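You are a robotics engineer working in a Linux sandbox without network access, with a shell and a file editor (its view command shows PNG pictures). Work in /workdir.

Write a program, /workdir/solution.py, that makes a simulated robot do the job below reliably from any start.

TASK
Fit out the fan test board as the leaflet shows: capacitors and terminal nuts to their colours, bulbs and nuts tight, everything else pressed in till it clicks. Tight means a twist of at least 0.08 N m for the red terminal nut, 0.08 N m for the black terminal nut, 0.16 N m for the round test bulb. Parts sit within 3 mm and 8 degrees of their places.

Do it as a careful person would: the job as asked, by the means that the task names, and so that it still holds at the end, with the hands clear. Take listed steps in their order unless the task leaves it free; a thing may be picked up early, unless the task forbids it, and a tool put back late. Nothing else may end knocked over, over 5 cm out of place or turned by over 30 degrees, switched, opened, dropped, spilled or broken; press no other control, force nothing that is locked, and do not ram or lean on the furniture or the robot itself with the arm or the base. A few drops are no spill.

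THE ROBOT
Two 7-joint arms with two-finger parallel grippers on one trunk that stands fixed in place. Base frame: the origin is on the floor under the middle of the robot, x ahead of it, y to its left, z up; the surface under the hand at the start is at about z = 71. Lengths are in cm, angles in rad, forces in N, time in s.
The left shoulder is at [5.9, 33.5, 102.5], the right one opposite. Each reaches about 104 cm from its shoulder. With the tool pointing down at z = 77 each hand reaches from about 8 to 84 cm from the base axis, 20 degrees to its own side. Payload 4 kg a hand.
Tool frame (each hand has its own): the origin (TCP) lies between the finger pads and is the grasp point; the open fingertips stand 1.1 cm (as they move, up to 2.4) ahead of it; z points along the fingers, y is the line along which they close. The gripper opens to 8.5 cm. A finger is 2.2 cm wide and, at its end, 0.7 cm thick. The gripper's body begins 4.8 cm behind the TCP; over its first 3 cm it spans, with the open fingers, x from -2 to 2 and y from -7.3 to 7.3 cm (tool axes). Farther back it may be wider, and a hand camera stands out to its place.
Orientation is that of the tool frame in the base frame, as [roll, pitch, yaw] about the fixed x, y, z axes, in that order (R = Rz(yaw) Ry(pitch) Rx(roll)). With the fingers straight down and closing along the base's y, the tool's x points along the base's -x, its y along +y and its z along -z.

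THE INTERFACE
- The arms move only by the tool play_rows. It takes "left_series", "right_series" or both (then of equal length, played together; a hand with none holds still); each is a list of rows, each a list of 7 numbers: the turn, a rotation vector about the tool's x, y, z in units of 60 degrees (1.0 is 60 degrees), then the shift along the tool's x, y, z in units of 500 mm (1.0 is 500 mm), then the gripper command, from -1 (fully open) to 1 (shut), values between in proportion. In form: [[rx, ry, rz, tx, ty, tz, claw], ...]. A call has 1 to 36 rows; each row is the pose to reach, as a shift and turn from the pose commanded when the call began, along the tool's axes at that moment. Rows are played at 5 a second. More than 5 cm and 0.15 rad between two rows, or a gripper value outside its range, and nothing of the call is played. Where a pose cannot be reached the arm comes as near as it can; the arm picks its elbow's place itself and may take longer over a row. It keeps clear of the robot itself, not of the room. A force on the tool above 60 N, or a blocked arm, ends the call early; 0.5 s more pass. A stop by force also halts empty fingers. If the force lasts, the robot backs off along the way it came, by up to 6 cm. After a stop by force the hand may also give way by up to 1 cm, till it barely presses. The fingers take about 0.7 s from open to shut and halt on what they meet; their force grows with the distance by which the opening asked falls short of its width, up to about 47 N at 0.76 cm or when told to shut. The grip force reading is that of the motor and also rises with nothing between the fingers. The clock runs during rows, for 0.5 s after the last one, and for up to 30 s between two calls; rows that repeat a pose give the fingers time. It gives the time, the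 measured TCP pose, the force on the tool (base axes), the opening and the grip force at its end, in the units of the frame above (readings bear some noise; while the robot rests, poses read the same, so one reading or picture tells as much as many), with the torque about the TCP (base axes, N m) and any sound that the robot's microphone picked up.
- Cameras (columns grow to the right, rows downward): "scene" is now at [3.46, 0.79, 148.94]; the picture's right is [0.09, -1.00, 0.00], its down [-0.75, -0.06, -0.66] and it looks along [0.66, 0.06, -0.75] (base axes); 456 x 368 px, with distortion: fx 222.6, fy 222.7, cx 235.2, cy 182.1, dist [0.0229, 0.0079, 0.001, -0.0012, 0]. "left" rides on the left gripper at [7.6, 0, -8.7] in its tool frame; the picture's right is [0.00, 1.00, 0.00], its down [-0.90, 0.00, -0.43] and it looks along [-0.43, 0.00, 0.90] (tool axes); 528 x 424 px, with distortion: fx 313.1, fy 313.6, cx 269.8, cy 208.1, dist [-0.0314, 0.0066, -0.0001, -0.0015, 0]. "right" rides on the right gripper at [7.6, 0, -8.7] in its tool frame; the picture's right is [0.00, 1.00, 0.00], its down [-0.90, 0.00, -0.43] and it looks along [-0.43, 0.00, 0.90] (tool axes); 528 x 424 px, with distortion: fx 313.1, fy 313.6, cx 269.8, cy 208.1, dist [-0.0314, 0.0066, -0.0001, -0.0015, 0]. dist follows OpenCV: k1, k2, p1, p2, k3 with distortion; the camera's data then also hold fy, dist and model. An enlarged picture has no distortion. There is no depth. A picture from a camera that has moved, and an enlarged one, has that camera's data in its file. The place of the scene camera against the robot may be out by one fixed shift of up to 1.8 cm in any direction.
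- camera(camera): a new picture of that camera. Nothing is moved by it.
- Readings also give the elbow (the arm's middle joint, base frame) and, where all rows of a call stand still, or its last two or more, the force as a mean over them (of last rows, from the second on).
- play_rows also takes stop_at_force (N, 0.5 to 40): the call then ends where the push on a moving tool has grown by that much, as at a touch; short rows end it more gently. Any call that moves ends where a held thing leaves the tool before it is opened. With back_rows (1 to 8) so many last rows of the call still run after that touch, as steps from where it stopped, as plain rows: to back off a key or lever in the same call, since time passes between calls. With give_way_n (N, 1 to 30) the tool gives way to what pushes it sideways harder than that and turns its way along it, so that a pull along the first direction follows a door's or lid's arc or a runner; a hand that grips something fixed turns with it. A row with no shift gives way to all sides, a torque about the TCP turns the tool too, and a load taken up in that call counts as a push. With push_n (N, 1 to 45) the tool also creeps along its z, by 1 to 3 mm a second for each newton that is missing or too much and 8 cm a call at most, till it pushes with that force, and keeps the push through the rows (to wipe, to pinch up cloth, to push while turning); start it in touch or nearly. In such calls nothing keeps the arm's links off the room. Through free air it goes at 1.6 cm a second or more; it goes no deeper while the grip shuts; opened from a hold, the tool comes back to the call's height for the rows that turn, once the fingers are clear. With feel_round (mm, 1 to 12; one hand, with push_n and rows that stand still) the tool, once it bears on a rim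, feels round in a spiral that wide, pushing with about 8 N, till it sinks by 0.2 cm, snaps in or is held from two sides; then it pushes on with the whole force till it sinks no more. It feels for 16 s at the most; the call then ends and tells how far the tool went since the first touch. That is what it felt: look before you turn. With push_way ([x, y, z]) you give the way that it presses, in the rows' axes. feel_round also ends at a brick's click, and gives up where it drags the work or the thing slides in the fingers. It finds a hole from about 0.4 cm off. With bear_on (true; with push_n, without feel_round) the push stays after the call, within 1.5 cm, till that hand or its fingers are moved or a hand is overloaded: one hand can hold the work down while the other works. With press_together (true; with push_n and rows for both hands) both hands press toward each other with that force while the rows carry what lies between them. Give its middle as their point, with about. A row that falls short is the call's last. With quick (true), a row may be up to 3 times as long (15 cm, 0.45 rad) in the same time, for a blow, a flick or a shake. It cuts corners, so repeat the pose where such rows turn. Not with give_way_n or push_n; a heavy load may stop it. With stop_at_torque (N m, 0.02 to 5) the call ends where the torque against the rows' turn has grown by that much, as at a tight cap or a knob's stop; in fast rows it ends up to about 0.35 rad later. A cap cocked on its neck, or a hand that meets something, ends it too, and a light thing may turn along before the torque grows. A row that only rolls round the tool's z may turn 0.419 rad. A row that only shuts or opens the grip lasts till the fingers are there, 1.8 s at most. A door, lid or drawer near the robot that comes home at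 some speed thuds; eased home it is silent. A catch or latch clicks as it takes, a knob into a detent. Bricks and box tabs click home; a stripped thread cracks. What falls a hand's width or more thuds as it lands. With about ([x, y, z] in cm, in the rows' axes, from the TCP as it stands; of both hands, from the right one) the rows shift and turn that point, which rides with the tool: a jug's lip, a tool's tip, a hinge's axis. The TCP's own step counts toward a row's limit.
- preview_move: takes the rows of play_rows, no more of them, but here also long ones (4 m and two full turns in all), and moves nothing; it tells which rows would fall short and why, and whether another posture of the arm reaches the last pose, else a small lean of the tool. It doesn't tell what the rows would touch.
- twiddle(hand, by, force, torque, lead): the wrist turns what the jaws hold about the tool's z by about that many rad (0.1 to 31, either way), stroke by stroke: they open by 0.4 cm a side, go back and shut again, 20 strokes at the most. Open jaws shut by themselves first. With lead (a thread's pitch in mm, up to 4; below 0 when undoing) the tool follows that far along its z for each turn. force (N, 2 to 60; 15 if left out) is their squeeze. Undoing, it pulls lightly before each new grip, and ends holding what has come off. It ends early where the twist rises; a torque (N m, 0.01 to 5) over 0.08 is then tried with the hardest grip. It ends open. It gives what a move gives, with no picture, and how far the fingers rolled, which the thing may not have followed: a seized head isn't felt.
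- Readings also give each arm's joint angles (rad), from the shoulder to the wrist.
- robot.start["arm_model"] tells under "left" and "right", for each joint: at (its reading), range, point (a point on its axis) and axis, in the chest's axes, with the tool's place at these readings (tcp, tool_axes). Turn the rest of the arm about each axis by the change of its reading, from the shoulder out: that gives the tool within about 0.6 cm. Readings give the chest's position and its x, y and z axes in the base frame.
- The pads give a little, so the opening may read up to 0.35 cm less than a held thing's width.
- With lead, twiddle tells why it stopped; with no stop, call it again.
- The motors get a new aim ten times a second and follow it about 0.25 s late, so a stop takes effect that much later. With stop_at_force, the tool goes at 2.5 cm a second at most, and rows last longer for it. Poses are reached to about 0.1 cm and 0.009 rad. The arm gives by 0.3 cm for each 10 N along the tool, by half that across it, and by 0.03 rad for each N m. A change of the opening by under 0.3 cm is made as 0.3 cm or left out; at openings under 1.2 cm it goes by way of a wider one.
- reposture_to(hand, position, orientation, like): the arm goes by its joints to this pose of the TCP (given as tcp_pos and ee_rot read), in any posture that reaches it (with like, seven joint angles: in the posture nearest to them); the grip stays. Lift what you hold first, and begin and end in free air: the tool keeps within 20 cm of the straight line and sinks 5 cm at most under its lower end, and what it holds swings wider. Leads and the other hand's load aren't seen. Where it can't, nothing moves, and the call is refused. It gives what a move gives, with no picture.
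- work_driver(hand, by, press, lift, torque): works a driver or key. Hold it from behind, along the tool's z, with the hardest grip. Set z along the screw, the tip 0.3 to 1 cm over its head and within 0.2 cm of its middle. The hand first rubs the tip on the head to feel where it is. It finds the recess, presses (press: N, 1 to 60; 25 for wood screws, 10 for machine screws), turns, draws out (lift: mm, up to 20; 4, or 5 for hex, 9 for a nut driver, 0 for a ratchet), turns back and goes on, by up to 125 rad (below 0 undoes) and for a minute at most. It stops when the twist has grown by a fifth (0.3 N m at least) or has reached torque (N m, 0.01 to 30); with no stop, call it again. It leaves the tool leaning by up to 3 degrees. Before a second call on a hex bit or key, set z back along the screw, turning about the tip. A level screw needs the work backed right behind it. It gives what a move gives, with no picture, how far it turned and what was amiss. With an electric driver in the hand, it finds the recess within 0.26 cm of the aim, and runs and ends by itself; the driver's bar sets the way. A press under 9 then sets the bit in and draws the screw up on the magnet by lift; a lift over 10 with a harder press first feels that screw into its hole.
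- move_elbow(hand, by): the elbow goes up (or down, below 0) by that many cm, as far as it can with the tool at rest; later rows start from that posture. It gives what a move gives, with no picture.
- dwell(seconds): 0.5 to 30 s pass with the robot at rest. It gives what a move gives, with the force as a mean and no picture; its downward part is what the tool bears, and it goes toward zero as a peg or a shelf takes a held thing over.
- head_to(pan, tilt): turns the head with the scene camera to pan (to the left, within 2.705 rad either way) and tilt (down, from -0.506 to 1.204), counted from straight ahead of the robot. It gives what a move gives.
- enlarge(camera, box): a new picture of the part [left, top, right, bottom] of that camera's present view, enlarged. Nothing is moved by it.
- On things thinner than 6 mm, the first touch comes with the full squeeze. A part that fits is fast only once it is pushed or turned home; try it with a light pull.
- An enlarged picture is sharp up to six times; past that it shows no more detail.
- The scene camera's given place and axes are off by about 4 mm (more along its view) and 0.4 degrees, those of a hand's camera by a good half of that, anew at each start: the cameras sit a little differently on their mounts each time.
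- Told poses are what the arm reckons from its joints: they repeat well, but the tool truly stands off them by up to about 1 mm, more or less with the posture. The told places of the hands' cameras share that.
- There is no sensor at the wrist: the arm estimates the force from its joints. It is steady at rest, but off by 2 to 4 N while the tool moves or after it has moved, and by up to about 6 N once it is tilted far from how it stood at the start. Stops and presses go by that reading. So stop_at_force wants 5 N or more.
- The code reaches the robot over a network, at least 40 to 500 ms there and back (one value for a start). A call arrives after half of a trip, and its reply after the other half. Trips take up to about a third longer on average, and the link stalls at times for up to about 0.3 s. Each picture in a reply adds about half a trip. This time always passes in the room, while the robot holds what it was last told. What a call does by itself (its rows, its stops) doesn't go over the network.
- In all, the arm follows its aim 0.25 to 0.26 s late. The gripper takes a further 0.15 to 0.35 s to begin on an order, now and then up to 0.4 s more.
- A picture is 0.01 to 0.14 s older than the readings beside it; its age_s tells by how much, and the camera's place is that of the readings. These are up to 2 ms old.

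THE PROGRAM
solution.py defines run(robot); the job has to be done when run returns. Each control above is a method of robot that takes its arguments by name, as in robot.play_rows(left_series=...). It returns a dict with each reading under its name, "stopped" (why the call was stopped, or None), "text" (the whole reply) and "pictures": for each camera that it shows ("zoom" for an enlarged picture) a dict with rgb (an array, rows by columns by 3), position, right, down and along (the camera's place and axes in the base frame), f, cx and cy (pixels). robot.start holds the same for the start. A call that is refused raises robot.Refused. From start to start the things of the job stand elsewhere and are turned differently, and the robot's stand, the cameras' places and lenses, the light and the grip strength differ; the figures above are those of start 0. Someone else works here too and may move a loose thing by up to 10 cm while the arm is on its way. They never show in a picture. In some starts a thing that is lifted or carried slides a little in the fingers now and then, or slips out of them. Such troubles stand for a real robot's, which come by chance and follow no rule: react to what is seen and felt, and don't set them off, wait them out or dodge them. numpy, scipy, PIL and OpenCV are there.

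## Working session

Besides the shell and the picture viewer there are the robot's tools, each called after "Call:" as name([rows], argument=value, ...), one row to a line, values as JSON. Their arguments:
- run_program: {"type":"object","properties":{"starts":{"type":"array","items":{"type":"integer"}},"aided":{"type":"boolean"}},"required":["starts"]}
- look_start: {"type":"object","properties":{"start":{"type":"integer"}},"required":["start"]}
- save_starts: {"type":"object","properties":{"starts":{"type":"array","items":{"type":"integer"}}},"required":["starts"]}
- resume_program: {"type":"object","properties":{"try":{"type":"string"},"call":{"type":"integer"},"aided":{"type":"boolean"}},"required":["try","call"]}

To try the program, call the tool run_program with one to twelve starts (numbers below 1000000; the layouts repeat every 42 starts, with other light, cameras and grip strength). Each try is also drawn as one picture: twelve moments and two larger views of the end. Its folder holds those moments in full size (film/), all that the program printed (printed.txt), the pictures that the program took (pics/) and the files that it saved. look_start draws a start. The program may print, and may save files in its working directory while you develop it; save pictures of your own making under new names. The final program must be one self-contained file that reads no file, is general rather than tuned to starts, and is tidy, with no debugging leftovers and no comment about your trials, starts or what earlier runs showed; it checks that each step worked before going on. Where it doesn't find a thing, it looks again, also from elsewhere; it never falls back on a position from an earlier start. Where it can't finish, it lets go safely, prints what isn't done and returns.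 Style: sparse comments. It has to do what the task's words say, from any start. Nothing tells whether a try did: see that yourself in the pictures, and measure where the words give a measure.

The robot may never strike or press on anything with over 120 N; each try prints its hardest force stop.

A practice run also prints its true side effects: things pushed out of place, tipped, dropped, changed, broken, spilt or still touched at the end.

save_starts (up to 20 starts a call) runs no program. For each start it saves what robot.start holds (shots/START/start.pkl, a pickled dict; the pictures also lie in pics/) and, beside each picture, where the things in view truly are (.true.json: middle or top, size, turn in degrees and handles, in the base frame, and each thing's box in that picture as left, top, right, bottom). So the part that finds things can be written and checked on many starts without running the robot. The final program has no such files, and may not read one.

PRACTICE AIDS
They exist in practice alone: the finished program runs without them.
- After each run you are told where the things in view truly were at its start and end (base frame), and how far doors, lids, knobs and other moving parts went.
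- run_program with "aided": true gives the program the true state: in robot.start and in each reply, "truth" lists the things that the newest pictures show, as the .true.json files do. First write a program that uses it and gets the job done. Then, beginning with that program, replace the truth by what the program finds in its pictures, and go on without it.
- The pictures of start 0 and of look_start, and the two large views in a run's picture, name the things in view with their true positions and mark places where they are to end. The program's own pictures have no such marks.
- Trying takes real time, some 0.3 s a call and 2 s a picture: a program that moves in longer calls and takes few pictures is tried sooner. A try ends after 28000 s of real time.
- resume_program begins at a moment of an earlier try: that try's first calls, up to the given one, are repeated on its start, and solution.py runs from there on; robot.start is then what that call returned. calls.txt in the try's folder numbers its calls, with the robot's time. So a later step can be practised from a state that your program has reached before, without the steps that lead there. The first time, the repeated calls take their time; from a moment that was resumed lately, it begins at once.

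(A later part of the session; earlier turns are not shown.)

```bash
cd /workdir; cat dev/c_vision.py
```

```text
# ---------------------------------------------------------------- vision

def colour_table():
    r, g, b = np.meshgrid(*[np.arange(4.0, 256, 8) + 10] * 3, indexing="ij")
    rg, gb, light = np.log(r / g).ravel(), np.log(g / b).ravel(), np.log((r + g + b) / 3).ravel()
    grain = 3 / np.exp(light) + 0.11 * ((np.maximum(r, g).ravel() - 238) / 16).clip(0, 1)
    table = []
    for u, v, su, sv, dark, bright in PALETTE.values():
        far = ((rg - u) / np.hypot(su, grain)) ** 2 + ((gb - v) / np.hypot(sv, grain)) ** 2
        beyond = np.maximum(np.log(dark + 10) - light, light - np.log(bright + 10)).clip(0) / 0.15
        table.append(1 / (1 + (far / 2.5) ** 2 + beyond ** 2))
    return np.array(table, np.float32)


LIKE = colour_table()
DEBUG = []  #D


def colour_index(rgb):
    k = np.minimum(rgb, 255).astype(np.int32) >> 3
    return (k[..., 0] << 10) + (k[..., 1] << 5) + k[..., 2]


class View:
    """An undistorted picture with its camera's pose and what stood before the lens."""

    def __init__(self, picture, T=None, balance=(1, 1, 1), blinds=()):
        self.f, self.centre = picture["f"], np.array([picture["cx"], picture["cy"]])
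        self.T = told_pose(picture) if T is None else T
        self.blinds = list(blinds)
        rgb = picture["rgb"]
        if "dist" in picture:
            told, wanted = (np.c_[np.diag([self.f, fy, 1])[:, :2], [*self.centre, 1]] for fy in (picture["fy"], self.f))
            rgb = cv2.undistort(rgb, told, np.array(picture["dist"]), None, wanted)
        self.rgb = cv2.GaussianBlur(rgb.astype(np.float32) * np.float32(balance), (0, 0), 0.7)
        self.size = np.array(rgb.shape[1::-1])

    @property
    def eye(self):
        return self.T[:3, 3]

    def project(self, P):
        c = (P - self.eye) @ self.T[:3, :3]
        return c[..., :2] / np.maximum(c[..., 2:], 0.1) * self.f + self.centre

    def shows(self, uv, border=5):
        return ((uv > border) & (uv < self.size - border)).all(-1)

    def sample(self, uv):
        grid = np.float32(uv.reshape(len(uv), -1, 2))
        return cv2.remap(self.rgb, grid, None, cv2.INTER_LINEAR, borderMode=cv2.BORDER_REPLICATE).reshape(
            *uv.shape[:-1], 3)

    def profiles(self, X, M, steps, apart):
        """The colours on three lines side by side through each point X along M, and the middle line's pixels."""
        uv = self.project(X)
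        across = (self.project(X + 0.01 * M) - uv) * 100
        aside = (unit(across[:, ::-1] * [1, -1]) * apart)[:, None, None] * np.array([-1, 0, 1])[:, None, None]
        line = uv[:, None] + across[:, None] * steps[:, None]
        return self.sample(line[:, None] + aside), line

    def colours(self, P):
        return self.sample(self.project(P)) if len(P) else np.zeros((0, 3))

    def likeness(self, P, colour):
        return LIKE[colour, colour_index(self.colours(P))]

    def clear(self, P, others, margin=-0.08):
        """Which points are in the picture and hidden by none of the other things."""
        seen = self.shows(self.project(P))
        for shape, T in [*self.blinds, *others]:
            back = inv(T)
            seen[seen] = ~shape.hides(apply(back, P[seen]), apply(back, self.eye), margin)
        return seen


def told_pose(picture):
    return pose(turn(rotvec(np.stack([picture[k] for k in ("right", "down", "along")], 1))), picture["position"])


def in_line(shape, T, view, others):
    """Those of the other things that stand near the line of sight."""
    to = apply(T, shape.middle) - view.eye
    return [(s, U) for s, U in others if U is not T
            and np.linalg.norm(np.cross(apply(U, s.middle) - view.eye, unit(to))) < s.reach + shape.reach]


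def open_edges(shape, T, view, others, every):
    """Caps the edges' roles: at 0 where they are hidden, at a crease where a white part lies behind its own outline."""
    eye = apply(inv(T), view.eye)
    P, M, role, colour = shape.contour(eye, every)
    seen = role > 0
    lifted = P[seen] + M[seen] * 0.04 * (role[seen] == 3)[:, None] + unit(eye - P[seen]) * 0.15
    seen[seen] = ~shape.hides(lifted, eye) & view.clear(apply(T, lifted), others)
    inner = seen & (role == 3) & (colour == COLOURS.index("white")) & (shape.reach < 5)
    inner[inner] = shape.hides(2 * (P + 0.15 * M)[inner] - eye, eye)
    return 3 * seen - 2 * inner


def find_edges(view, X, M, role, colour, span):
    """For each model edge point, how far out along its normal the picture's edge lies, and how sure that is."""
    pixel = np.linalg.norm(X - view.eye, axis=1).mean() / view.f
    n = int(np.clip(span / pixel, 3, 12))
    step = max(pixel, span / n)
    s = np.arange(-n - 3, n + 4) * step
    lines, line = view.profiles(X, M, s, 1.5 * step / pixel)
    profile = lines.mean(1)
    rise = np.linalg.norm(profile[:, 2:] - profile[:, :-2], axis=-1)
    a, b, c = rise[:, 1:-3], rise[:, 2:-2], rise[:, 3:-1]
    like = LIKE[colour[:, None], colour_index(profile)]
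    inner, outer = np.maximum(like[:, :-6], like[:, 1:-5]), np.minimum(like[:, 6:], like[:, 5:-1])
    tint = (0.15 + 0.85 * inner) * np.where(role[:, None] == 1, 0.15 + 0.85 * outer,
                                            1 - 0.5 * outer * (colour[:, None] > 0))
    contrast = b / (profile[:, 3:-3].mean(-1) + 30)
    worth = ((b >= c) & (b > a)) * tint * ((contrast - 0.03) / 0.15).clip(0, 1)
    k = (worth * contrast ** 0.3 * np.exp(-0.5 * (s[3:-3] / (0.7 * span + 0.5 * pixel)) ** 2)).argmax(1)
    i = np.arange(len(X))
    offset = s[3:-3][k] + step * (0.5 * (a - c)[i, k] / np.minimum((a - 2 * b + c)[i, k], -1e-6)).clip(-1, 1)
    return offset, worth[i, k] * view.shows(line[i, k + 3]), pixel


def belief(shift_by, turn_by, axes=np.eye(3)):
    """The information matrix of a pose known to within these shifts and turns about the given axes."""
    info = np.zeros((6, 6))
    for k, spread in ((0, shift_by), (3, turn_by)):
        info[k:k + 3, k:k + 3] = axes / (np.ones(3) * spread) ** 2 @ axes.T
    return info


def fit(shape, T, views, spans, info, others=(), every=1, play=0.04, mount=None):
    """Moves the shape onto the pictures' edges. With mount, the cameras' common error is solved for too."""
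    first, nudges = T, np.zeros((len(views), 2))
    others = [in_line(shape, T, v, others) for v in views]
    size, drift = 12 + 2 * len(views), np.zeros(6)
    for n, span in enumerate(spans):
        if n % 3 == 0:
            seen = [open_edges(shape, T, v, o, every) for v, o in zip(views, others)]
        centre, rows = apply(T, shape.middle), [np.zeros((0, size + 3))]
        for k, view in enumerate(views):
            U = moved(T, view.T[:3, :2] @ nudges[k])
            P, M, role, colour = shape.contour(apply(inv(U), view.eye), every)
            role = np.minimum(role, seen[k])
            use = role > 0
            if use.sum() < 3:
                continue
            X, M, axes = apply(U, P[use]), M[use] @ T[:3, :3].T, view.T[:3, :3]
            offset, worth, pixel = find_edges(view, X, M, role[use], colour[use], span)
            row = np.zeros((len(X), size + 3))
            row[:, :3], row[:, 3:6] = M, np.cross(X - centre, M)
            row[:, 6:9], row[:, 9:12] = -M @ axes, -np.cross(X - view.eye, M) @ axes
            row[:, 12 + 2 * k:14 + 2 * k] = M @ axes[:, :2]
            row[:, -3], row[:, -1] = offset, 0.3 * span + 0.5 * pixel
            row[:, -2] = worth * np.where(role[use] == 1, 0.3, 1) * every / (pixel + 0.04 + 0.3 * span) ** 2
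            rows.append(row)
        rows = np.vstack(rows)
        J, (offset, worth, scale) = rows[:, :size], rows[:, size:].T
        prior = np.diag(np.r_[np.zeros(6), np.full(6, 1e12 if mount is None else 0), np.full(size - 12, play ** -2)])
        prior[:6, :6] = info
        prior[6:12, 6:12] += 0 if mount is None else mount
        pull = -prior @ np.r_[centre - apply(first, shape.middle), rotvec(T[:3, :3] @ first[:3, :3].T), drift,
                              nudges.ravel()]
        d, weight = np.zeros(size), worth
        for _ in range(4):
            d = np.linalg.solve(J.T @ (J * weight[:, None]) + prior, J.T @ (weight * offset) + pull)
            weight = worth / (1 + ((offset - J @ d) / scale) ** 2) ** 2
        T = pose(turn(d[3:6]), centre + d[:3]) @ moved(T, -centre)
        nudges += d[12:].reshape(-1, 2)
        if mount is not None:
            drift += d[6:12]
            for view in views:
                view.T = view.T @ pose(turn(d[9:12]), d[6:9])
    return T


def judge(shape, T, views, others=(), colour=None):
    """How well the pictures bear out the shape at this pose, from 0 to 1."""
    edge, skin, spill = np.zeros((3, 2)) + [0, 2]
    for view in views:
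        near, eye = in_line(shape, T, view, others), apply(inv(T), view.eye)
        P, M, role, hue = shape.contour(eye)
        role = np.minimum(role, open_edges(shape, T, view, near, 1))
        if np.count_nonzero(role) < 3:
            continue
        P, M, role, hue = (a[role > 0] for a in (P, M, role, hue))
        X, M = apply(T, P), M @ T[:3, :3].T
        offset, worth, pixel = find_edges(view, X, M, role, hue, 0.12)
        weight = np.where(role == 1, 0.15, 1)
        edge += weight @ (worth ** 0.5 * np.exp(-(offset / (0.07 + 0.6 * pixel)) ** 2)), weight.sum()
        beside = (X + M * (0.15 + 2 * pixel))[(role == 3) & (hue == colour)]
        beside = beside[view.clear(beside, near)]
        spill += view.likeness(beside, colour).sum(), len(beside)
        P, hue = shape.skin[:, :3], shape.skin[:, 6].astype(int)
        facing = (unit(eye - P) * shape.skin[:, 3:6]).sum(1)
        use = (facing > 0.15) & ~shape.hides(P + unit(eye - P) * 0.1, eye) & view.clear(apply(T, P), near)
        weight = (facing * shape.skin[:, 7])[use]
        skin += weight @ view.likeness(apply(T, P[use]), hue[use]), weight.sum()
    DEBUG[:] = edge[0] / edge[1], skin[0] / skin[1], spill[0] / spill[1], edge[1]  #D
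    return edge[0] / (edge[1] + 3) * skin[0] / skin[1] * (1 - 0.3 * spill[0] / spill[1])


def support(shape, T, view, others):
    """Whatever the colours: the length of the shape's edges that a close picture shows, less what it lacks."""
    P, M, role, _ = shape.contour(apply(inv(T), view.eye))
    role = np.minimum(role, open_edges(shape, T, view, in_line(shape, T, view, others), 1))
    if np.count_nonzero(role) < 3:
        return -99.0
    X, M, role = apply(T, P[role > 0]), M[role > 0] @ T[:3, :3].T, role[role > 0]
    pixel = np.linalg.norm(X - view.eye, axis=1).mean() / view.f
    s = np.arange(-6, 7) * max(pixel, 0.02)
    lines = view.profiles(X, M, s, 2.5 * s[7] / pixel)[0]
    profile = lines.mean(1)
    rise = np.linalg.norm(profile[:, 2:] - profile[:, :-2], axis=-1)
    peak, astray = rise[:, 1:-1], 1.2 * np.linalg.norm(lines[:, 2, 2:-2] - lines[:, 0, 2:-2], axis=-1)
    found = ((peak >= rise[:, 2:]) & (peak > rise[:, :-2])) * peak ** 2 / (peak ** 2 + astray ** 2 + 1e-9)
    found *= ((peak / (profile[:, 2:-2].mean(-1) + 30) - 0.012) / 0.06).clip(0, 1) * np.exp(-(s[2:-2] / 0.05) ** 2)
    gain, loss = np.array([(0, 0), (1, 0.05), (3.8, 1.6), (2.9, 1.4)])[role].T
    return shape.step * np.where(np.abs(M @ view.T[:3, 0]) > 0.8, 0.5, 1) @ (gain * found.max(1) - loss)


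class Cues:
    """Maps of a picture for the search: one for each colour and one for each direction of edge."""

    PAD, BINS = 70, 8

    def __init__(self, view, slack):
        self.view = view
        layers = [LIKE[k, colour_index(view.rgb)] for k in range(len(COLOURS))]
        gx, gy = (cv2.Sobel(view.rgb, cv2.CV_32F, *d, scale=0.25) for d in ((1, 0), (0, 1)))
        xx, xy, yy = (gx * gx).sum(2), (gx * gy).sum(2), (gy * gy).sum(2)
        strength = ((np.sqrt(xx + yy) / (view.rgb.mean(2) + 30) - 0.04) / 0.25).clip(0, 1)
        heading = 0.5 * np.arctan2(2 * xy, xx - yy)
        for k in range(self.BINS):
            layers.append(strength * np.cos(heading - np.float32(k * np.pi / self.BINS)) ** 8)
        free = np.ones(view.rgb.shape[:2], np.uint8)
        for shape, T in view.blinds:
            for corners in shape.corners:
                if (apply(inv(view.T) @ T, corners)[:, 2] > 1).all():
                    cv2.fillConvexPoly(free, cv2.convexHull(np.int32(view.project(apply(T, corners)))), 0)
        self.free = np.pad(cv2.erode(free, np.ones((5, 5), np.uint8)), self.PAD) > 0
        self.maps = np.stack([np.where(self.free, np.pad(cv2.GaussianBlur(m, (0, 0), slack), self.PAD) * 255, 70)
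                              .astype(np.uint8) for m in layers])

    def cells(self, P):
        uv = np.rint(self.view.project(P)).astype(int).clip(-self.PAD, self.view.size + self.PAD - 1) + self.PAD
        return uv[..., 1] * self.free.shape[1] + uv[..., 0]

    def probes(self, shape, R, centre, colour, every):
        """For the shape at centre in each turn R: cells to read, and their weights as edge, skin and surroundings."""
        view = self.view
        eye = (view.eye - centre) @ R + shape.middle
        P, M, role, hue = shape.contour(eye, every)
        skin = shape.skin[::(every + 1) // 2]
        facing = (unit(eye[:, None] - skin[:, :3]) * skin[:, 3:6]).sum(-1).clip(0) * (skin[:, 6] > 0) * skin[:, 7]
        X, beside, on = (centre + (Q - shape.middle) @ R.transpose(0, 2, 1) for Q in (P, P + 0.45 * M, skin[:, :3]))
        d = view.project(beside) - view.project(X)
        heading = np.rint(np.arctan2(d[..., 1], d[..., 0]) / np.pi * self.BINS).astype(int) % self.BINS
        for Q, layer, weight in ((X, len(COLOURS) + heading, np.array([0, 0.2, 1, 1])[role]),
                                 (on, skin[:, 6].astype(int), facing), (beside, colour, (role == 3) * (hue == colour))):
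            weight = np.float32(weight * view.shows(view.project(Q)))
            keep = np.argsort(-weight, 1)[:, :max(1, (weight > 0).sum(1).max())]
            yield (np.take_along_axis(a, keep, 1) for a in (self.cells(Q) + layer * self.free.size, weight))


def scan(shape, colour, R, centres, cues, every, gate=0.0):
    """Scores of the shape for each place of its middle and each turn."""
    scores = np.zeros((len(centres), len(R)), np.float32)
    cells = np.array([c.cells(centres) for c in cues], int)
    seen = np.array([c.free.take(k) for c, k in zip(cues, cells)])
    like = np.array([c.maps[colour].take(k) for c, k in zip(cues, cells)]) / 255
    likely = np.nonzero((like * seen).sum(0) > gate * np.maximum(seen.sum(0), min(2, len(cues))) - 1e-9)[0]
    tiles = (centres[likely, :2] // 6) @ [1, 1000]
    for tile in np.unique(tiles):
        i = likely[tiles == tile]
        middle, sums = centres[i].mean(0), np.zeros((2, 3, len(i), len(R)), np.float32)
        for c, cell, counts in zip(cues, cells[:, i], seen[:, i] | (gate == 0)):
            if counts.any():
                for n, (probe, weight) in enumerate(c.probes(shape, R, middle, colour, every)):
                    found = c.maps.take((cell[counts] - c.cells(middle))[:, None, None] + probe, mode="clip")
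                    sums[0, n, counts] += np.einsum("nkp,kp->nk", found, weight) / 255
                    sums[1, n, counts] += weight.sum(1)
        edge, skin, spill = sums[0] / (sums[1] + 3)
        scores[i] = edge * skin * (1 - 0.5 * spill)
    return scores


def grid(centre, radius, step):
    steps = np.arange(-radius, radius + 1e-6, step)
    return np.stack(np.meshgrid(steps, steps, 0), -1).reshape(-1, 3) + centre


def locate(shape, colour, T, views, radius, swivel, others=()):
    """Seeks a large level thing within radius and swivel of the pose T; gives its score and its pose."""
    colour, R = COLOURS.index(colour), about(EZ, np.arange(-swivel, swivel + 1, 3) * DEG) @ T[:3, :3]
    centres = grid(apply(T, shape.middle), radius, 0.8)
    scores = scan(shape, colour, R, centres, [Cues(v, 2.0) for v in views], 5)
    found = []
    for _ in range(3):
        n, k = np.unravel_index(scores.argmax(), scores.shape)
        scores[np.linalg.norm(centres - centres[n], axis=1) < 2] = 0
        U = fit(shape, pose(R[k], centres[n] - R[k] @ shape.middle), views, (1.2, 1, 0.7, 0.5, 0.3, 0.2),
                belief((3, 3, 0.05), (0.001, 0.001, 0.1)), others, 2, 0.15)
        found.append((judge(shape, U, views, others, colour), U))
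    return max(found, key=lambda f: f[0])


def guesses(kind, places, cues, most):
    """The likeliest poses of a part. Places lists how it may rest, how that leans, and on which ground points."""
    shape, found = kind.shape, []
    for rest, lean, ground in places:
        on_axis = abs(rest[2, 2]) > 0.99
        R = lean @ yaws(360 if on_axis and kind.round else 12, 180 if on_axis else 360) @ rest
        centres = ground + lean[:, 2] * ((shape.middle - shape.points) @ rest[2]).max()
        scores = scan(shape, kind.colour, R, centres, cues, 3, 0.3)
        alike = np.einsum("aij,bij->ab", R, R) > 1 + 2 * np.cos(40 * DEG)
        for _ in range(most):
            if scores.max(initial=0) < 0.03:
                break
            n, k = np.unravel_index(scores.argmax(), scores.shape)
            found.append((scores[n, k], pose(R[k], centres[n] - R[k] @ shape.middle)))
            scores[np.linalg.norm(centres - centres[n], axis=1) < 1.5] *= ~alike[k]
    best = []
    for _, T in sorted(found, key=lambda f: -f[0]):
        if len(best) < most and all(np.any(np.greater(kind.differ(T, U), (0.7, 0.2))) for U in best):
            best.append(T)
    return best
```

```bash
cd /workdir; cat dev/d_arm.py
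```

```text
# ---------------------------------------------------------------- arms

class Setback(Exception):
    """A step did not work; the part is to be tried afresh."""


class Missing(Setback):
    """A part is nowhere to be seen."""


def zyz(R):
    return (np.arctan2(R[..., 1, 2], R[..., 0, 2]), np.arccos(R[..., 2, 2].clip(-1, 1)),
            np.arctan2(R[..., 2, 1], -R[..., 2, 0]))


class Linkage:
    """Closed-form kinematics of one arm, taken as ball, hinge and ball."""

    SWIVELS = np.radians([0, 12, 24, 36, 48, 60, 72])

    def __init__(self, model, chest):
        points, axes = np.array(model["point"]), np.array(model["axis"])
        self.shoulder = np.array([*points[0, :2], points[1, 2]]) + chest
        self.side = np.sign(self.shoulder[1])
        self.upper, self.fore = np.linalg.norm(points[3] - points[1]), np.linalg.norm(points[5] - points[3])
        self.hand = np.linalg.norm(model["tcp"] - points[5])
        self.limits = np.array(model["range"])[:, 1]
        R, self.signs = np.eye(3), []
        for k, (axis, q) in enumerate(zip(axes, model["at"])):
            self.signs.append(np.sign((R.T @ axis)[1 if k % 2 else 2]))
            R = turn(unit(axis) * q) @ R
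        self.signs = np.array(self.signs)
        self.mount = R.T @ np.array(model["tool_axes"]).T

    def forward(self, q):
        """The tool's pose, the elbow and the wrist."""
        R, frames = np.eye(3), []
        for k in range(7):
            R = R @ about(EY if k % 2 else EZ, q[..., k] * self.signs[k])
            frames.append(R)
        elbow = self.shoulder + frames[2][..., 2] * self.upper
        wrist = elbow + frames[4][..., 2] * self.fore
        return pose(R @ self.mount, wrist + R[..., 2] * self.hand), elbow, wrist

    def is_usual(self, q):
        """Whether the joints stand as solve would have them: the wrist not folded over, the shoulder not wound up."""
        return q[5] * self.signs[5] > -0.7 and q[1] * self.signs[1] > -0.3 and np.all(np.abs(q[[0, 2]]) < 2.9)

    def solve(self, T):
        """For each tool pose, the easiest joint angles and their strain; 1 or more is out of reach."""
        T = np.asarray(T).reshape(-1, 1, 4, 4)
        line = T[..., :3, 3] - T[..., :3, 2] * self.hand - self.shoulder
        length = np.linalg.norm(line, axis=-1, keepdims=True)
        span, line = length.clip(20, self.upper + self.fore - 0.01), line / length
        up = unit(EZ - line * line[..., 2:])
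        out = np.cos(self.SWIVELS)[:, None] * up + np.sin(self.SWIVELS)[:, None] * self.side * np.cross(up, line)
        cos = (self.upper ** 2 + span ** 2 - self.fore ** 2) / (2 * self.upper * span)
        u = line * cos + out * np.sqrt(1 - cos ** 2)
        f, n = unit(line * span - u * self.upper), np.cross(out, line)
        U, F = (np.stack([np.cross(n, a), n, a], -1) for a in (u, f))
        q = np.stack([*zyz(U), np.arccos((u * f).sum(-1).clip(-1, 1)),
                      *zyz(np.swapaxes(F, -1, -2) @ T[..., :3, :3] @ self.mount.T)], -1) * self.signs
        room = self.limits - np.abs(q)
        strain = np.max([(length[..., 0] - self.upper - self.fore + 5.5) / 4 + 0 * room[..., 0],
                         (0.45 - room[..., 5]) / 0.35, (0.6 - np.abs(q[..., 5])) / 0.35, (0.4 - room[..., 3]) / 0.3,
                         (0.65 - room[..., 6]) / 0.45, (0.65 - room[..., 4]) / 0.4, (0.5 - room[..., 1]) / 0.4,
                         (0.35 - np.abs(q[..., 1])) / 0.25], 0).clip(0)
        best = (strain + 0.5 * (self.SWIVELS - 0.1) ** 2).argmin(1)
        rows = np.arange(len(q))
        return q[rows, best], strain[rows, best]


FINGERS_DOWN = np.diag([1.0, -1, -1])
ROW_SHIFT, ROW_TURN = 4.0, 0.13


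def line_to(start, goal, step=ROW_SHIFT):
    length, turned = gap(start, goal)
    n = int(max(length / step, turned / ROW_TURN)) + 1
    return [between(start, goal, k / n) for k in range(1, n + 1)]


class Arm:
    """An arm with its gripper and its camera; part and grasp tell what it holds, and how."""

    def __init__(self, robot, side, readings):
        self.robot, self.side, self.readings = robot, side, readings
        self.link = Linkage(robot.start["arm_model"][side], np.array(robot.start["chest position"]))
        self.lens = robot.start["pictures"][side]
        self.mount, self.balance = inv(self.T) @ told_pose(self.lens), np.ones(3)
        self.rest = pose(FINGERS_DOWN, (36, 48 * self.link.side, 102))
        self.opening = 8.5
        self.part = self.grasp = self.planned = None

    def reading(self, name):
        return np.array(self.readings[f"{self.side}_{name}"])

    @property
    def T(self):
        return pose(Rotation.from_euler("xyz", self.reading("ee_rot")).as_matrix(), self.reading("tcp_pos"))

    @property
    def width(self):
        return float(self.reading("gripper_width"))

    @property
    def load(self):
        """The pose of the held part."""
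        return self.T @ inv(self.grasp.G)

    @property
    def pinches(self):
        return self.width > max(0.5, self.opening + 0.15, self.grasp.width - 1.3)

    @property
    def blind(self):
        return hand_shape(round(self.width, 1)), self.T

    def call(self, control, **arguments):
        try:
            reply = getattr(self.robot, control)(**arguments)
        except self.robot.Refused as refusal:
            note('REFUSED', control, refusal)  #D
            raise Setback(f"{control} was refused: {refusal}") from None
        self.readings.update(reply)
        called(self, control, arguments, reply)  #D
        self.readings["clicked"] |= any(sound in str(reply.get("heard")) for sound in ("snap", "click"))
        if self.part and (not self.pinches or "left the tool" in str(reply["stopped"])):
            raise Setback(f"the {self.part.kind.name} slipped")
        return reply

    def play(self, poses, **options):
        """Takes the tool through the poses; gives why it did not get to the end, or None."""
        for k in range(0, len(poses), 36):
            steps = inv(self.T) @ np.array(poses[k:k + 36])
            rows = np.c_[rotvec(steps[:, :3, :3]) / (60 * DEG), steps[:, :3, 3] / 50,
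                         np.full(len(steps), 1 - min(self.opening, 8.5) / 4.25)]
            reply = self.call("play_rows", **{self.side + "_series": rows.tolist()}, **options)
            if reply["stopped"] or any("out of reach" in key for key in reply):
                return reply["stopped"] or "out of reach"
        return None

    def move(self, goal, step=ROW_SHIFT, **options):
        return self.play(line_to(self.T, goal, step), **options)

    def creep(self, goal, step=0.5, force=8):
        """Goes straight to the goal or till it touches something; tells whether it got there."""
        return not self.move(goal, step, stop_at_force=force) or gap(self.T, goal)[0] < 0.25

    def grip(self, opening):
        self.opening = opening
        self.play([self.T])

    def push(self, force, poses, **options):
        """Goes through the poses while pressing straight down."""
        return self.play(poses, push_n=force, push_way=(-self.T[2, :3]).tolist(), **options)

    def press(self, force):
        """Presses on the spot, giving way sideways so that nothing gets cocked."""
        self.push(force, [self.T] * 8, give_way_n=3)

    def is_held_down(self):
        """Pulls lightly; tells whether what is in the fingers stayed where it is."""
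        low = self.T
        self.move(moved(low, 0.5 * EZ), 0.15)
        note('  PULL rose', self.T[2, 3] - low[2, 3], self.reading('contact_force'))  #D
        if self.T[2, 3] - low[2, 3] > 0.22:
            return False
        self.move(moved(self.T, -0.4 * EZ), 0.2)
        return True

    def cloud(self):
        clouds = [hand_cloud(round(2 * w) / 2, 0.0) for w in (self.width, self.width if self.part else self.opening)]
        if self.part:
            clouds.append(apply(inv(self.grasp.G), self.part.shape.points))
        return np.float32(np.vstack(clouds))

    def path(self, goal, relief):
        """Poses along which the joints turn evenly, raised so as to pass over everything."""
        start, share = self.T, np.linspace(0, 1, 61)
        joints = self.reading("joint angles")
        swept = self.link.forward(joints + share[:, None] * (self.link.solve(goal)[0][0] - joints))[0]
        first, last = inv(swept[0]) @ start, inv(swept[-1]) @ goal
        P = np.array([T @ between(first, last, t) for T, t in zip(swept, share)])
        run = np.cumsum([0] + [np.dot(gap(A, B), (1, 12)) for A, B in zip(P, P[1:])])
        least = P[:, 2, 3] + relief.lift(P, self.cloud())
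        P[:, 2, 3] = np.maximum(P[:, 2, 3], ((least - 1e3 * (least < P[:, 2, 3] + 1e-3))
                                             - 0.7 * (np.abs(run - run[:, None]) - 1).clip(0)).max(1))
        rows = np.cumsum([0] + [max(np.divide(gap(A, B), (ROW_SHIFT, ROW_TURN))) + 1e-6 for A, B in zip(P, P[1:])])
        marks = np.interp(np.linspace(0, rows[-1], int(rows[-1]) + 2), rows, np.arange(len(P)) * (1 - 1e-9))
        poses = [between(P[int(m)], P[int(m) + 1], m % 1) for m in marks]
        if gap(start, P[0])[0] > 0.3:
            poses = line_to(start, P[0], 3) + poses
        return poses + line_to(P[-1], goal, 2)

    def travel(self, goal, relief):
        """Goes to the goal through free air; tells whether it got there."""
        for attempt in range(3):
            if attempt == 2 or not self.link.is_usual(self.reading("joint angles")):
                self.unwind(goal, relief)
            why = self.play(self.path(goal, relief))
            if why and why != "out of reach":
                raise Setback(f"the {self.side} arm was stopped on its way: {why}")
            if np.all(np.less(gap(self.T, goal), (0.6, 0.04))):
                return True
        return False

    def unwind(self, goal, relief):
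        """Changes, well above the bench, to the posture that suits the goal."""
        def aloft(T):
            return moved(T, EZ * relief.lift(T, self.cloud(), 9))

        self.move(aloft(self.T))
        self.move(aloft(moved(self.T, (self.rest - self.T)[:3, 3] * 0.5)))
        goal = aloft(goal)
        with contextlib.suppress(self.robot.Refused):
            self.readings.update(self.robot.reposture_to(
                hand=self.side, position=goal[:3, 3].tolist(), like=self.link.solve(goal)[0][0].tolist(),
                orientation=Rotation.from_matrix(goal[:3, :3]).as_euler("xyz").tolist()))
        note('UNWIND', self.side, gap(self.T, goal), self.reading('joint angles'), self.link.solve(goal))  #D

    def rise(self, relief):
        """Goes straight up till the hand and its load are above whatever is near."""
        lift = relief.lift(self.T, self.cloud(), 0.5)
        if lift > 0.2:
            self.move(moved(self.T, EZ * lift), 1.5)

    def park(self, relief):
        if gap(self.T, self.rest)[0] > 3:
            self.travel(self.rest, relief)

    def viewpoint(self, eye, target, relief, roll=0):
        """A tool pose with the camera at or near eye and the target well clear of the fingers in its picture."""
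        eyes = eye + np.outer(np.arange(0, 25, 4), unit((self.link.shoulder - eye) * (1, 1, 0)))
        R = np.array([swing(EZ, target - e) for e in eyes])[:, None] @ yaws(10) @ swing([0, -0.25, 1], EZ)
        tools = (pose(R, eyes[:, None]) @ inv(self.mount)).reshape(-1, 4, 4)
        strain, turned = self.link.solve(tools)[1], np.arccos((tools[:, :3, 0] @ about(EZ, roll * DEG)[:, 0]).clip(-1, 1))
        cost = 2 * strain + 10 * (strain > 0.85) + turned + 0.5 * np.repeat(np.arange(len(eyes)), 36)
        handy = np.argsort(cost)[:40]
        lift = relief.lift(tools[handy], self.cloud())
        k = (cost[handy] + 0.5 * lift).argmin()
        return moved(tools[handy[k]], EZ * lift[k])

    def view(self, centre=None, radius=0.0, blinds=()):
        """A picture from the hand: all of it, or an enlarged one of what lies within radius of centre."""
        if centre is None:
            picture = self.call("camera", camera=self.side)["pictures"][self.side]
        else:
            x, y, depth = apply(inv(self.T @ self.mount), centre)
            scale, size = self.lens["f"] / max(depth, 1), np.array(self.lens["rgb"].shape[1::-1])
            half = size * np.clip(radius * scale / size[1], 1 / 12, 1 / 2)
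            middle = np.clip((x * scale + self.lens["cx"], y * scale + self.lens["cy"]), half, size - half)
            box = [int(v) for v in (*(middle - half), *(middle + half))]
            picture = self.call("enlarge", camera=self.side, box=box)["pictures"]["zoom"]
        return View(picture, self.T @ self.mount, self.balance, [self.blind, *blinds])
```

```bash
cd /workdir; cat dev/e_bench.py
```

```text
# ---------------------------------------------------------------- what stands where

class Part:
    """One of the twenty parts. T is its pose while it lies loose, bay its pose on the board once it is fitted,
    and faith how much speaks for which of its ends is which."""

    def __init__(self, kind):
        self.kind, self.shape = kind, kind.shape
        self.T = self.bay = self.last_seen = None
        self.held, self.astray, self.setbacks, self.bad_holds = False, False, 0, []
        self.faith = 0.0

    @property
    def centre(self):
        return apply(self.T, self.shape.middle)

    def lose(self):
        self.last_seen, self.T, self.bay = self.centre, None, None
        self.held, self.astray, self.setbacks = False, True, self.setbacks + 1


def leaflet_shape():
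    """The room that the leaflet and its stand take up behind the board."""
    s = Shape()
    s._hull(np.array([(x, y, z) for y in (-25.1, 17.5) for x, z in ((20, -4.5), (20, -3.9), (34.7, 22.8), (42, -4.5))]))
    return s.finish()


LEAFLET = leaflet_shape()


def overlap(kind, T, things):
    """The share of the part's core that lies inside other things."""
    P = apply(T, kind.core)
    inside = np.zeros(len(P), bool)
    for shape, U in things:
        if np.linalg.norm(apply(U, shape.middle) - P[0]) < shape.reach + 2 * kind.shape.reach:
            inside |= shape.distance(apply(inv(U), P)) < -0.1
    return inside.mean()


class Bench:
    """The board, the two mats and the parts, as last seen."""

    def __init__(self, names):
        self.parts = [Part(KINDS[name]) for name in names]
        self.board = self.origin = None
        self.mats = {}

    @property
    def table(self):
        return self.board[2, 3] - BOARD_HEIGHT

    def loose(self):
        return [p for p in self.parts if p.T is not None and p.bay is None and not p.held]

    def things(self, *skip):
        return [(BOARD, self.board), (LEAFLET, self.origin), *[(MATS[side], T) for side, T in self.mats.items()],
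                *[(p.shape, self.board @ p.bay) for p in self.parts if p.bay is not None and p not in skip],
                *[(p.shape, p.T) for p in self.loose() if p not in skip]]

    def grounds(self, centre, radius, on_board):
        """Free points of the table, the mats and perhaps the plate around a spot, grouped by how a part leans there."""
        P = grid([*centre[:2], self.table], radius, 0.25)
        x, y, _ = apply(inv(self.origin), P).T
        P = P[(x > -23) & (y > -50) & ((x < 20) | (np.abs(y + 3.8) > 21))]
        over = (np.abs(apply(inv(self.board), P)[:, :2]) < (11.3, 16.3)).all(1)
        P[over, 2] = self.board[2, 3]
        P = P if on_board else P[~over]
        for shape, T in self.things():
            if shape.reach < 5:
                near = np.nonzero(np.linalg.norm(P - apply(T, shape.middle), axis=1) < shape.reach)[0]
                P = np.delete(P, near[shape.distance(apply(inv(T), P[near] + 1.1 * EZ)) < 0], 0)
        slopes = []
        for T in self.mats.values():
            beyond = apply(inv(T), P)[:, [0, 1, 0, 1]] * (1, 1, -1, -1) - np.tile(MAT_SIZE, 2) / 2
            for k, out in enumerate((EX, EY, -EX, -EY)):
                edge = (beyond.argmax(1) == k) & (np.abs(beyond[:, k] - 0.5) < 1.2) & (P[:, 2] < T[2, 3])
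                slopes.append((about(T[:3, :3] @ np.cross(EZ, out), 18 * DEG),
                               P[edge] + np.outer(MAT_HEIGHT - 0.33 * beyond[edge, k], EZ)))
            P[:, 2] = np.maximum(P[:, 2], T[2, 3] * (beyond.max(1) < 0.2))
        return [(UPRIGHT, P), *slopes]

    def places(self, kind, grounds, fallen):
        places = [(rest, *ground) for rest in (kind.rests if fallen else kind.usual) for ground in grounds]
        mat = self.mats.get("right" if kind.name == "lens" else "left")
        if kind.in_holder and mat is not None:
            spots = [grid(apply(mat, np.array([*at, kind.in_holder + kind.shape.low[2]])), 1.25 * (kind.name == "link"), 0.25)
                     for at in HOLDERS[kind.name]]
            places.append((UPRIGHT, UPRIGHT, np.vstack(spots)))
        return places

    def settle(self, kind, T, views, others, rough=True):
        """Fits a guess to the pictures that show it; gives its score and its pose."""
        top = apply(T, kind.shape.middle)[None] + 0.5 * EZ
        views = [v for v in views if v.clear(top, [(BOARD, self.board)] * int(top[0, 2] < self.board[2, 3]))[0]]
        if len(views) < 2:
            return None, T
        if rough:
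            T = fit(kind.shape, T, views, (0.45, 0.35, 0.25), belief((1, 1, 0.1), (0.025, 0.025, 0.3)), others, 3)
        T = fit(kind.shape, T, views, (0.3, 0.2, 0.15, 0.1), belief((1, 1, 0.4), (0.15, 0.15, 0.3)), others, 2)
        return judge(kind.shape, T, views, others, kind.colour), T

    def sort_out(self, views, centre, radius, wanted, fallen):
        """Checks the parts that the pictures should show, then seeks the missing ones of the wanted kinds."""
        for part in self.loose():
            score, T = self.settle(part.kind, part.T, views, self.things(part), False)
            if score is not None:
                part.last_seen, part.T = part.centre, T if score > SURE else None
        missing = [p for p in self.parts if p.T is None and p.bay is None and not p.held and p.kind.name in wanted]
        if not missing:
            return
        cues, known, found = [Cues(v, 1.0) for v in views], self.things(), []
        grounds = self.grounds(centre, radius, fallen)
        for kind in dict.fromkeys(p.kind for p in missing):
            count = sum(p.kind is kind for p in missing)
            tries = guesses(kind, self.places(kind, grounds, fallen), cues, 8 + 5 * count + 6 * fallen)
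            found += [(*self.settle(kind, T, views, known), kind) for T in tries]
        found = [(score * (0.8 if T[2, 2] < -0.9 else 1), T, kind) for score, T, kind in found if score]
        while missing and found:
            found.sort(key=lambda f: f[0])
            score, T, kind = found.pop()
            if score < DOUBTFUL:
                break
            part = next((p for p in missing if p.kind is kind), None)
            if part and overlap(kind, T, self.things()) < (0.25 if kind.name == "bulb" else 0.1):
                part.T, part.faith = T, 0.5 if fallen else 1.5
                missing.remove(part)
                part.score = score  #D
        self.left_over = found  #D
        for part in self.loose():
            part.T = self.settle(part.kind, part.T, views, self.things(part), False)[1]
            for view in views if part.kind.family == "capacitor" else ():
                part.T = right_way_round(part, part.T, view, self.things(part))


SURE, DOUBTFUL = 0.3, 0.22
CLOSE_UP = (0.2, 0.14, 0.1, 0.07, 0.05)


def close_fit(shape, T, view, others, info, wide=()):
    return fit(shape, T, [view], wide + CLOSE_UP, info, others, play=0.005)


def end_over_end(T, length):
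    return T @ pose(about(EY, np.pi), length * EZ)


def end_vote(kind, T, view, others):
    """How much the colour of a capacitor's visible end speaks for this pose; below zero it speaks against it."""
    length = kind.shape.high[2]
    facing, z, out = max((unit(view.eye - apply(T, z * EZ)) @ T[:3, 2] * out, z, out) for z, out in ((0, -1), (length, 1)))
    disc, rim = (apply(T, r * yaws(18)[:, 0] + z * EZ) for r in (0.5, 1.1))
    disc = disc[view.clear(disc, in_line(kind.shape, T, view, others))]
    if facing < 0.22 or len(disc) < 8:
        return 0.0
    colour = np.median(view.colours(disc), 0) + 10
    if kind.name.startswith("white"):  # the metal end can glare, so a bright end proves little
        return out * np.clip(5 - 8 * colour.mean() / np.percentile(view.colours(rim).mean(1) + 10, 70), -1, 3)
    hue = np.array(PALETTE[COLOURS[kind.colour]][:2])
    return out * np.clip(4 - 8 * np.log(colour[:2] / colour[1:]) @ hue / (hue @ hue), -3, 3)


def right_way_round(part, T, view, others):
    """The pose, turned end over end once the pictures taken so far speak against it."""
    shape = part.shape
    if part.kind.family == "capacitor":
        other, vote = end_over_end(T, shape.high[2]), end_vote(part.kind, T, view, others)
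    elif part.kind.family == "rocker":
        tries = [close_fit(shape, end_over_end(T, z), view, others, belief(0.2, 0.02)) for z in (2.6, shape.high[2])]
        other = max(tries, key=lambda U: support(shape, U, view, others))
        vote = np.clip((support(shape, T, view, others) - support(shape, other, view, others)) / 2, -3, 3)
    else:
        return T
    faith = min(part.faith + vote, 4)
    part.faith = abs(faith)
    if faith < 0 or vote < 0: note('  FAITH', part.kind.name, faith, vote)  #D
    return T if faith >= 0 else other


def fit_held(kind, believed, planned, tool, width, view, others, margin):
    """The pose of a held part: as believed or planned, unless one that has slid fits better by the margin."""
    shape, axes = kind.shape, tool[:3, :3]
    tight = belief((0.1, 0.06, 0.15), (0.015, 0.025, 0.015), axes)
    loose = belief((0.4, 0.06, 0.4), (0.015, 0.04 if shape.globe else 0.25, 0.015), axes)
    pivot = tool @ shift(z=fingertip(width) - 0.6)

    def rank(T):
        turned = min(kind.differ(T, U)[1] for U in (believed, planned))
        return support(shape, T, view, others) - 3 * turned * (1 + turned)

    tries = [pivot @ pose(about(EY, a * DEG), (x, 0, z)) @ inv(pivot) @ believed
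             for a in (0, -16, 16, -35, 35) for x, z in ((0, 0), (0, 0.6), (0.6, 0), (-0.6, 0), (0, -0.6))]
    tries = sorted((fit(shape, T, [view], (0.45, 0.3, 0.2), loose, others, 2, 0.005) for T in tries), key=rank)
    stayed, as_planned = (close_fit(shape, T, view, others, tight) for T in (believed, planned))
    slid = max((close_fit(shape, T, view, others, loose) for T in tries[-7:]), key=rank)
    RATIO[:] = [rank(stayed), rank(as_planned), rank(slid)]  #D
    stayed = as_planned if rank(as_planned) > rank(stayed) + 1.5 else stayed
    return slid if rank(slid) > rank(stayed) + np.clip(rank(stayed) + 1.5, 1.5, margin) else stayed


RATIO = []  #D
```

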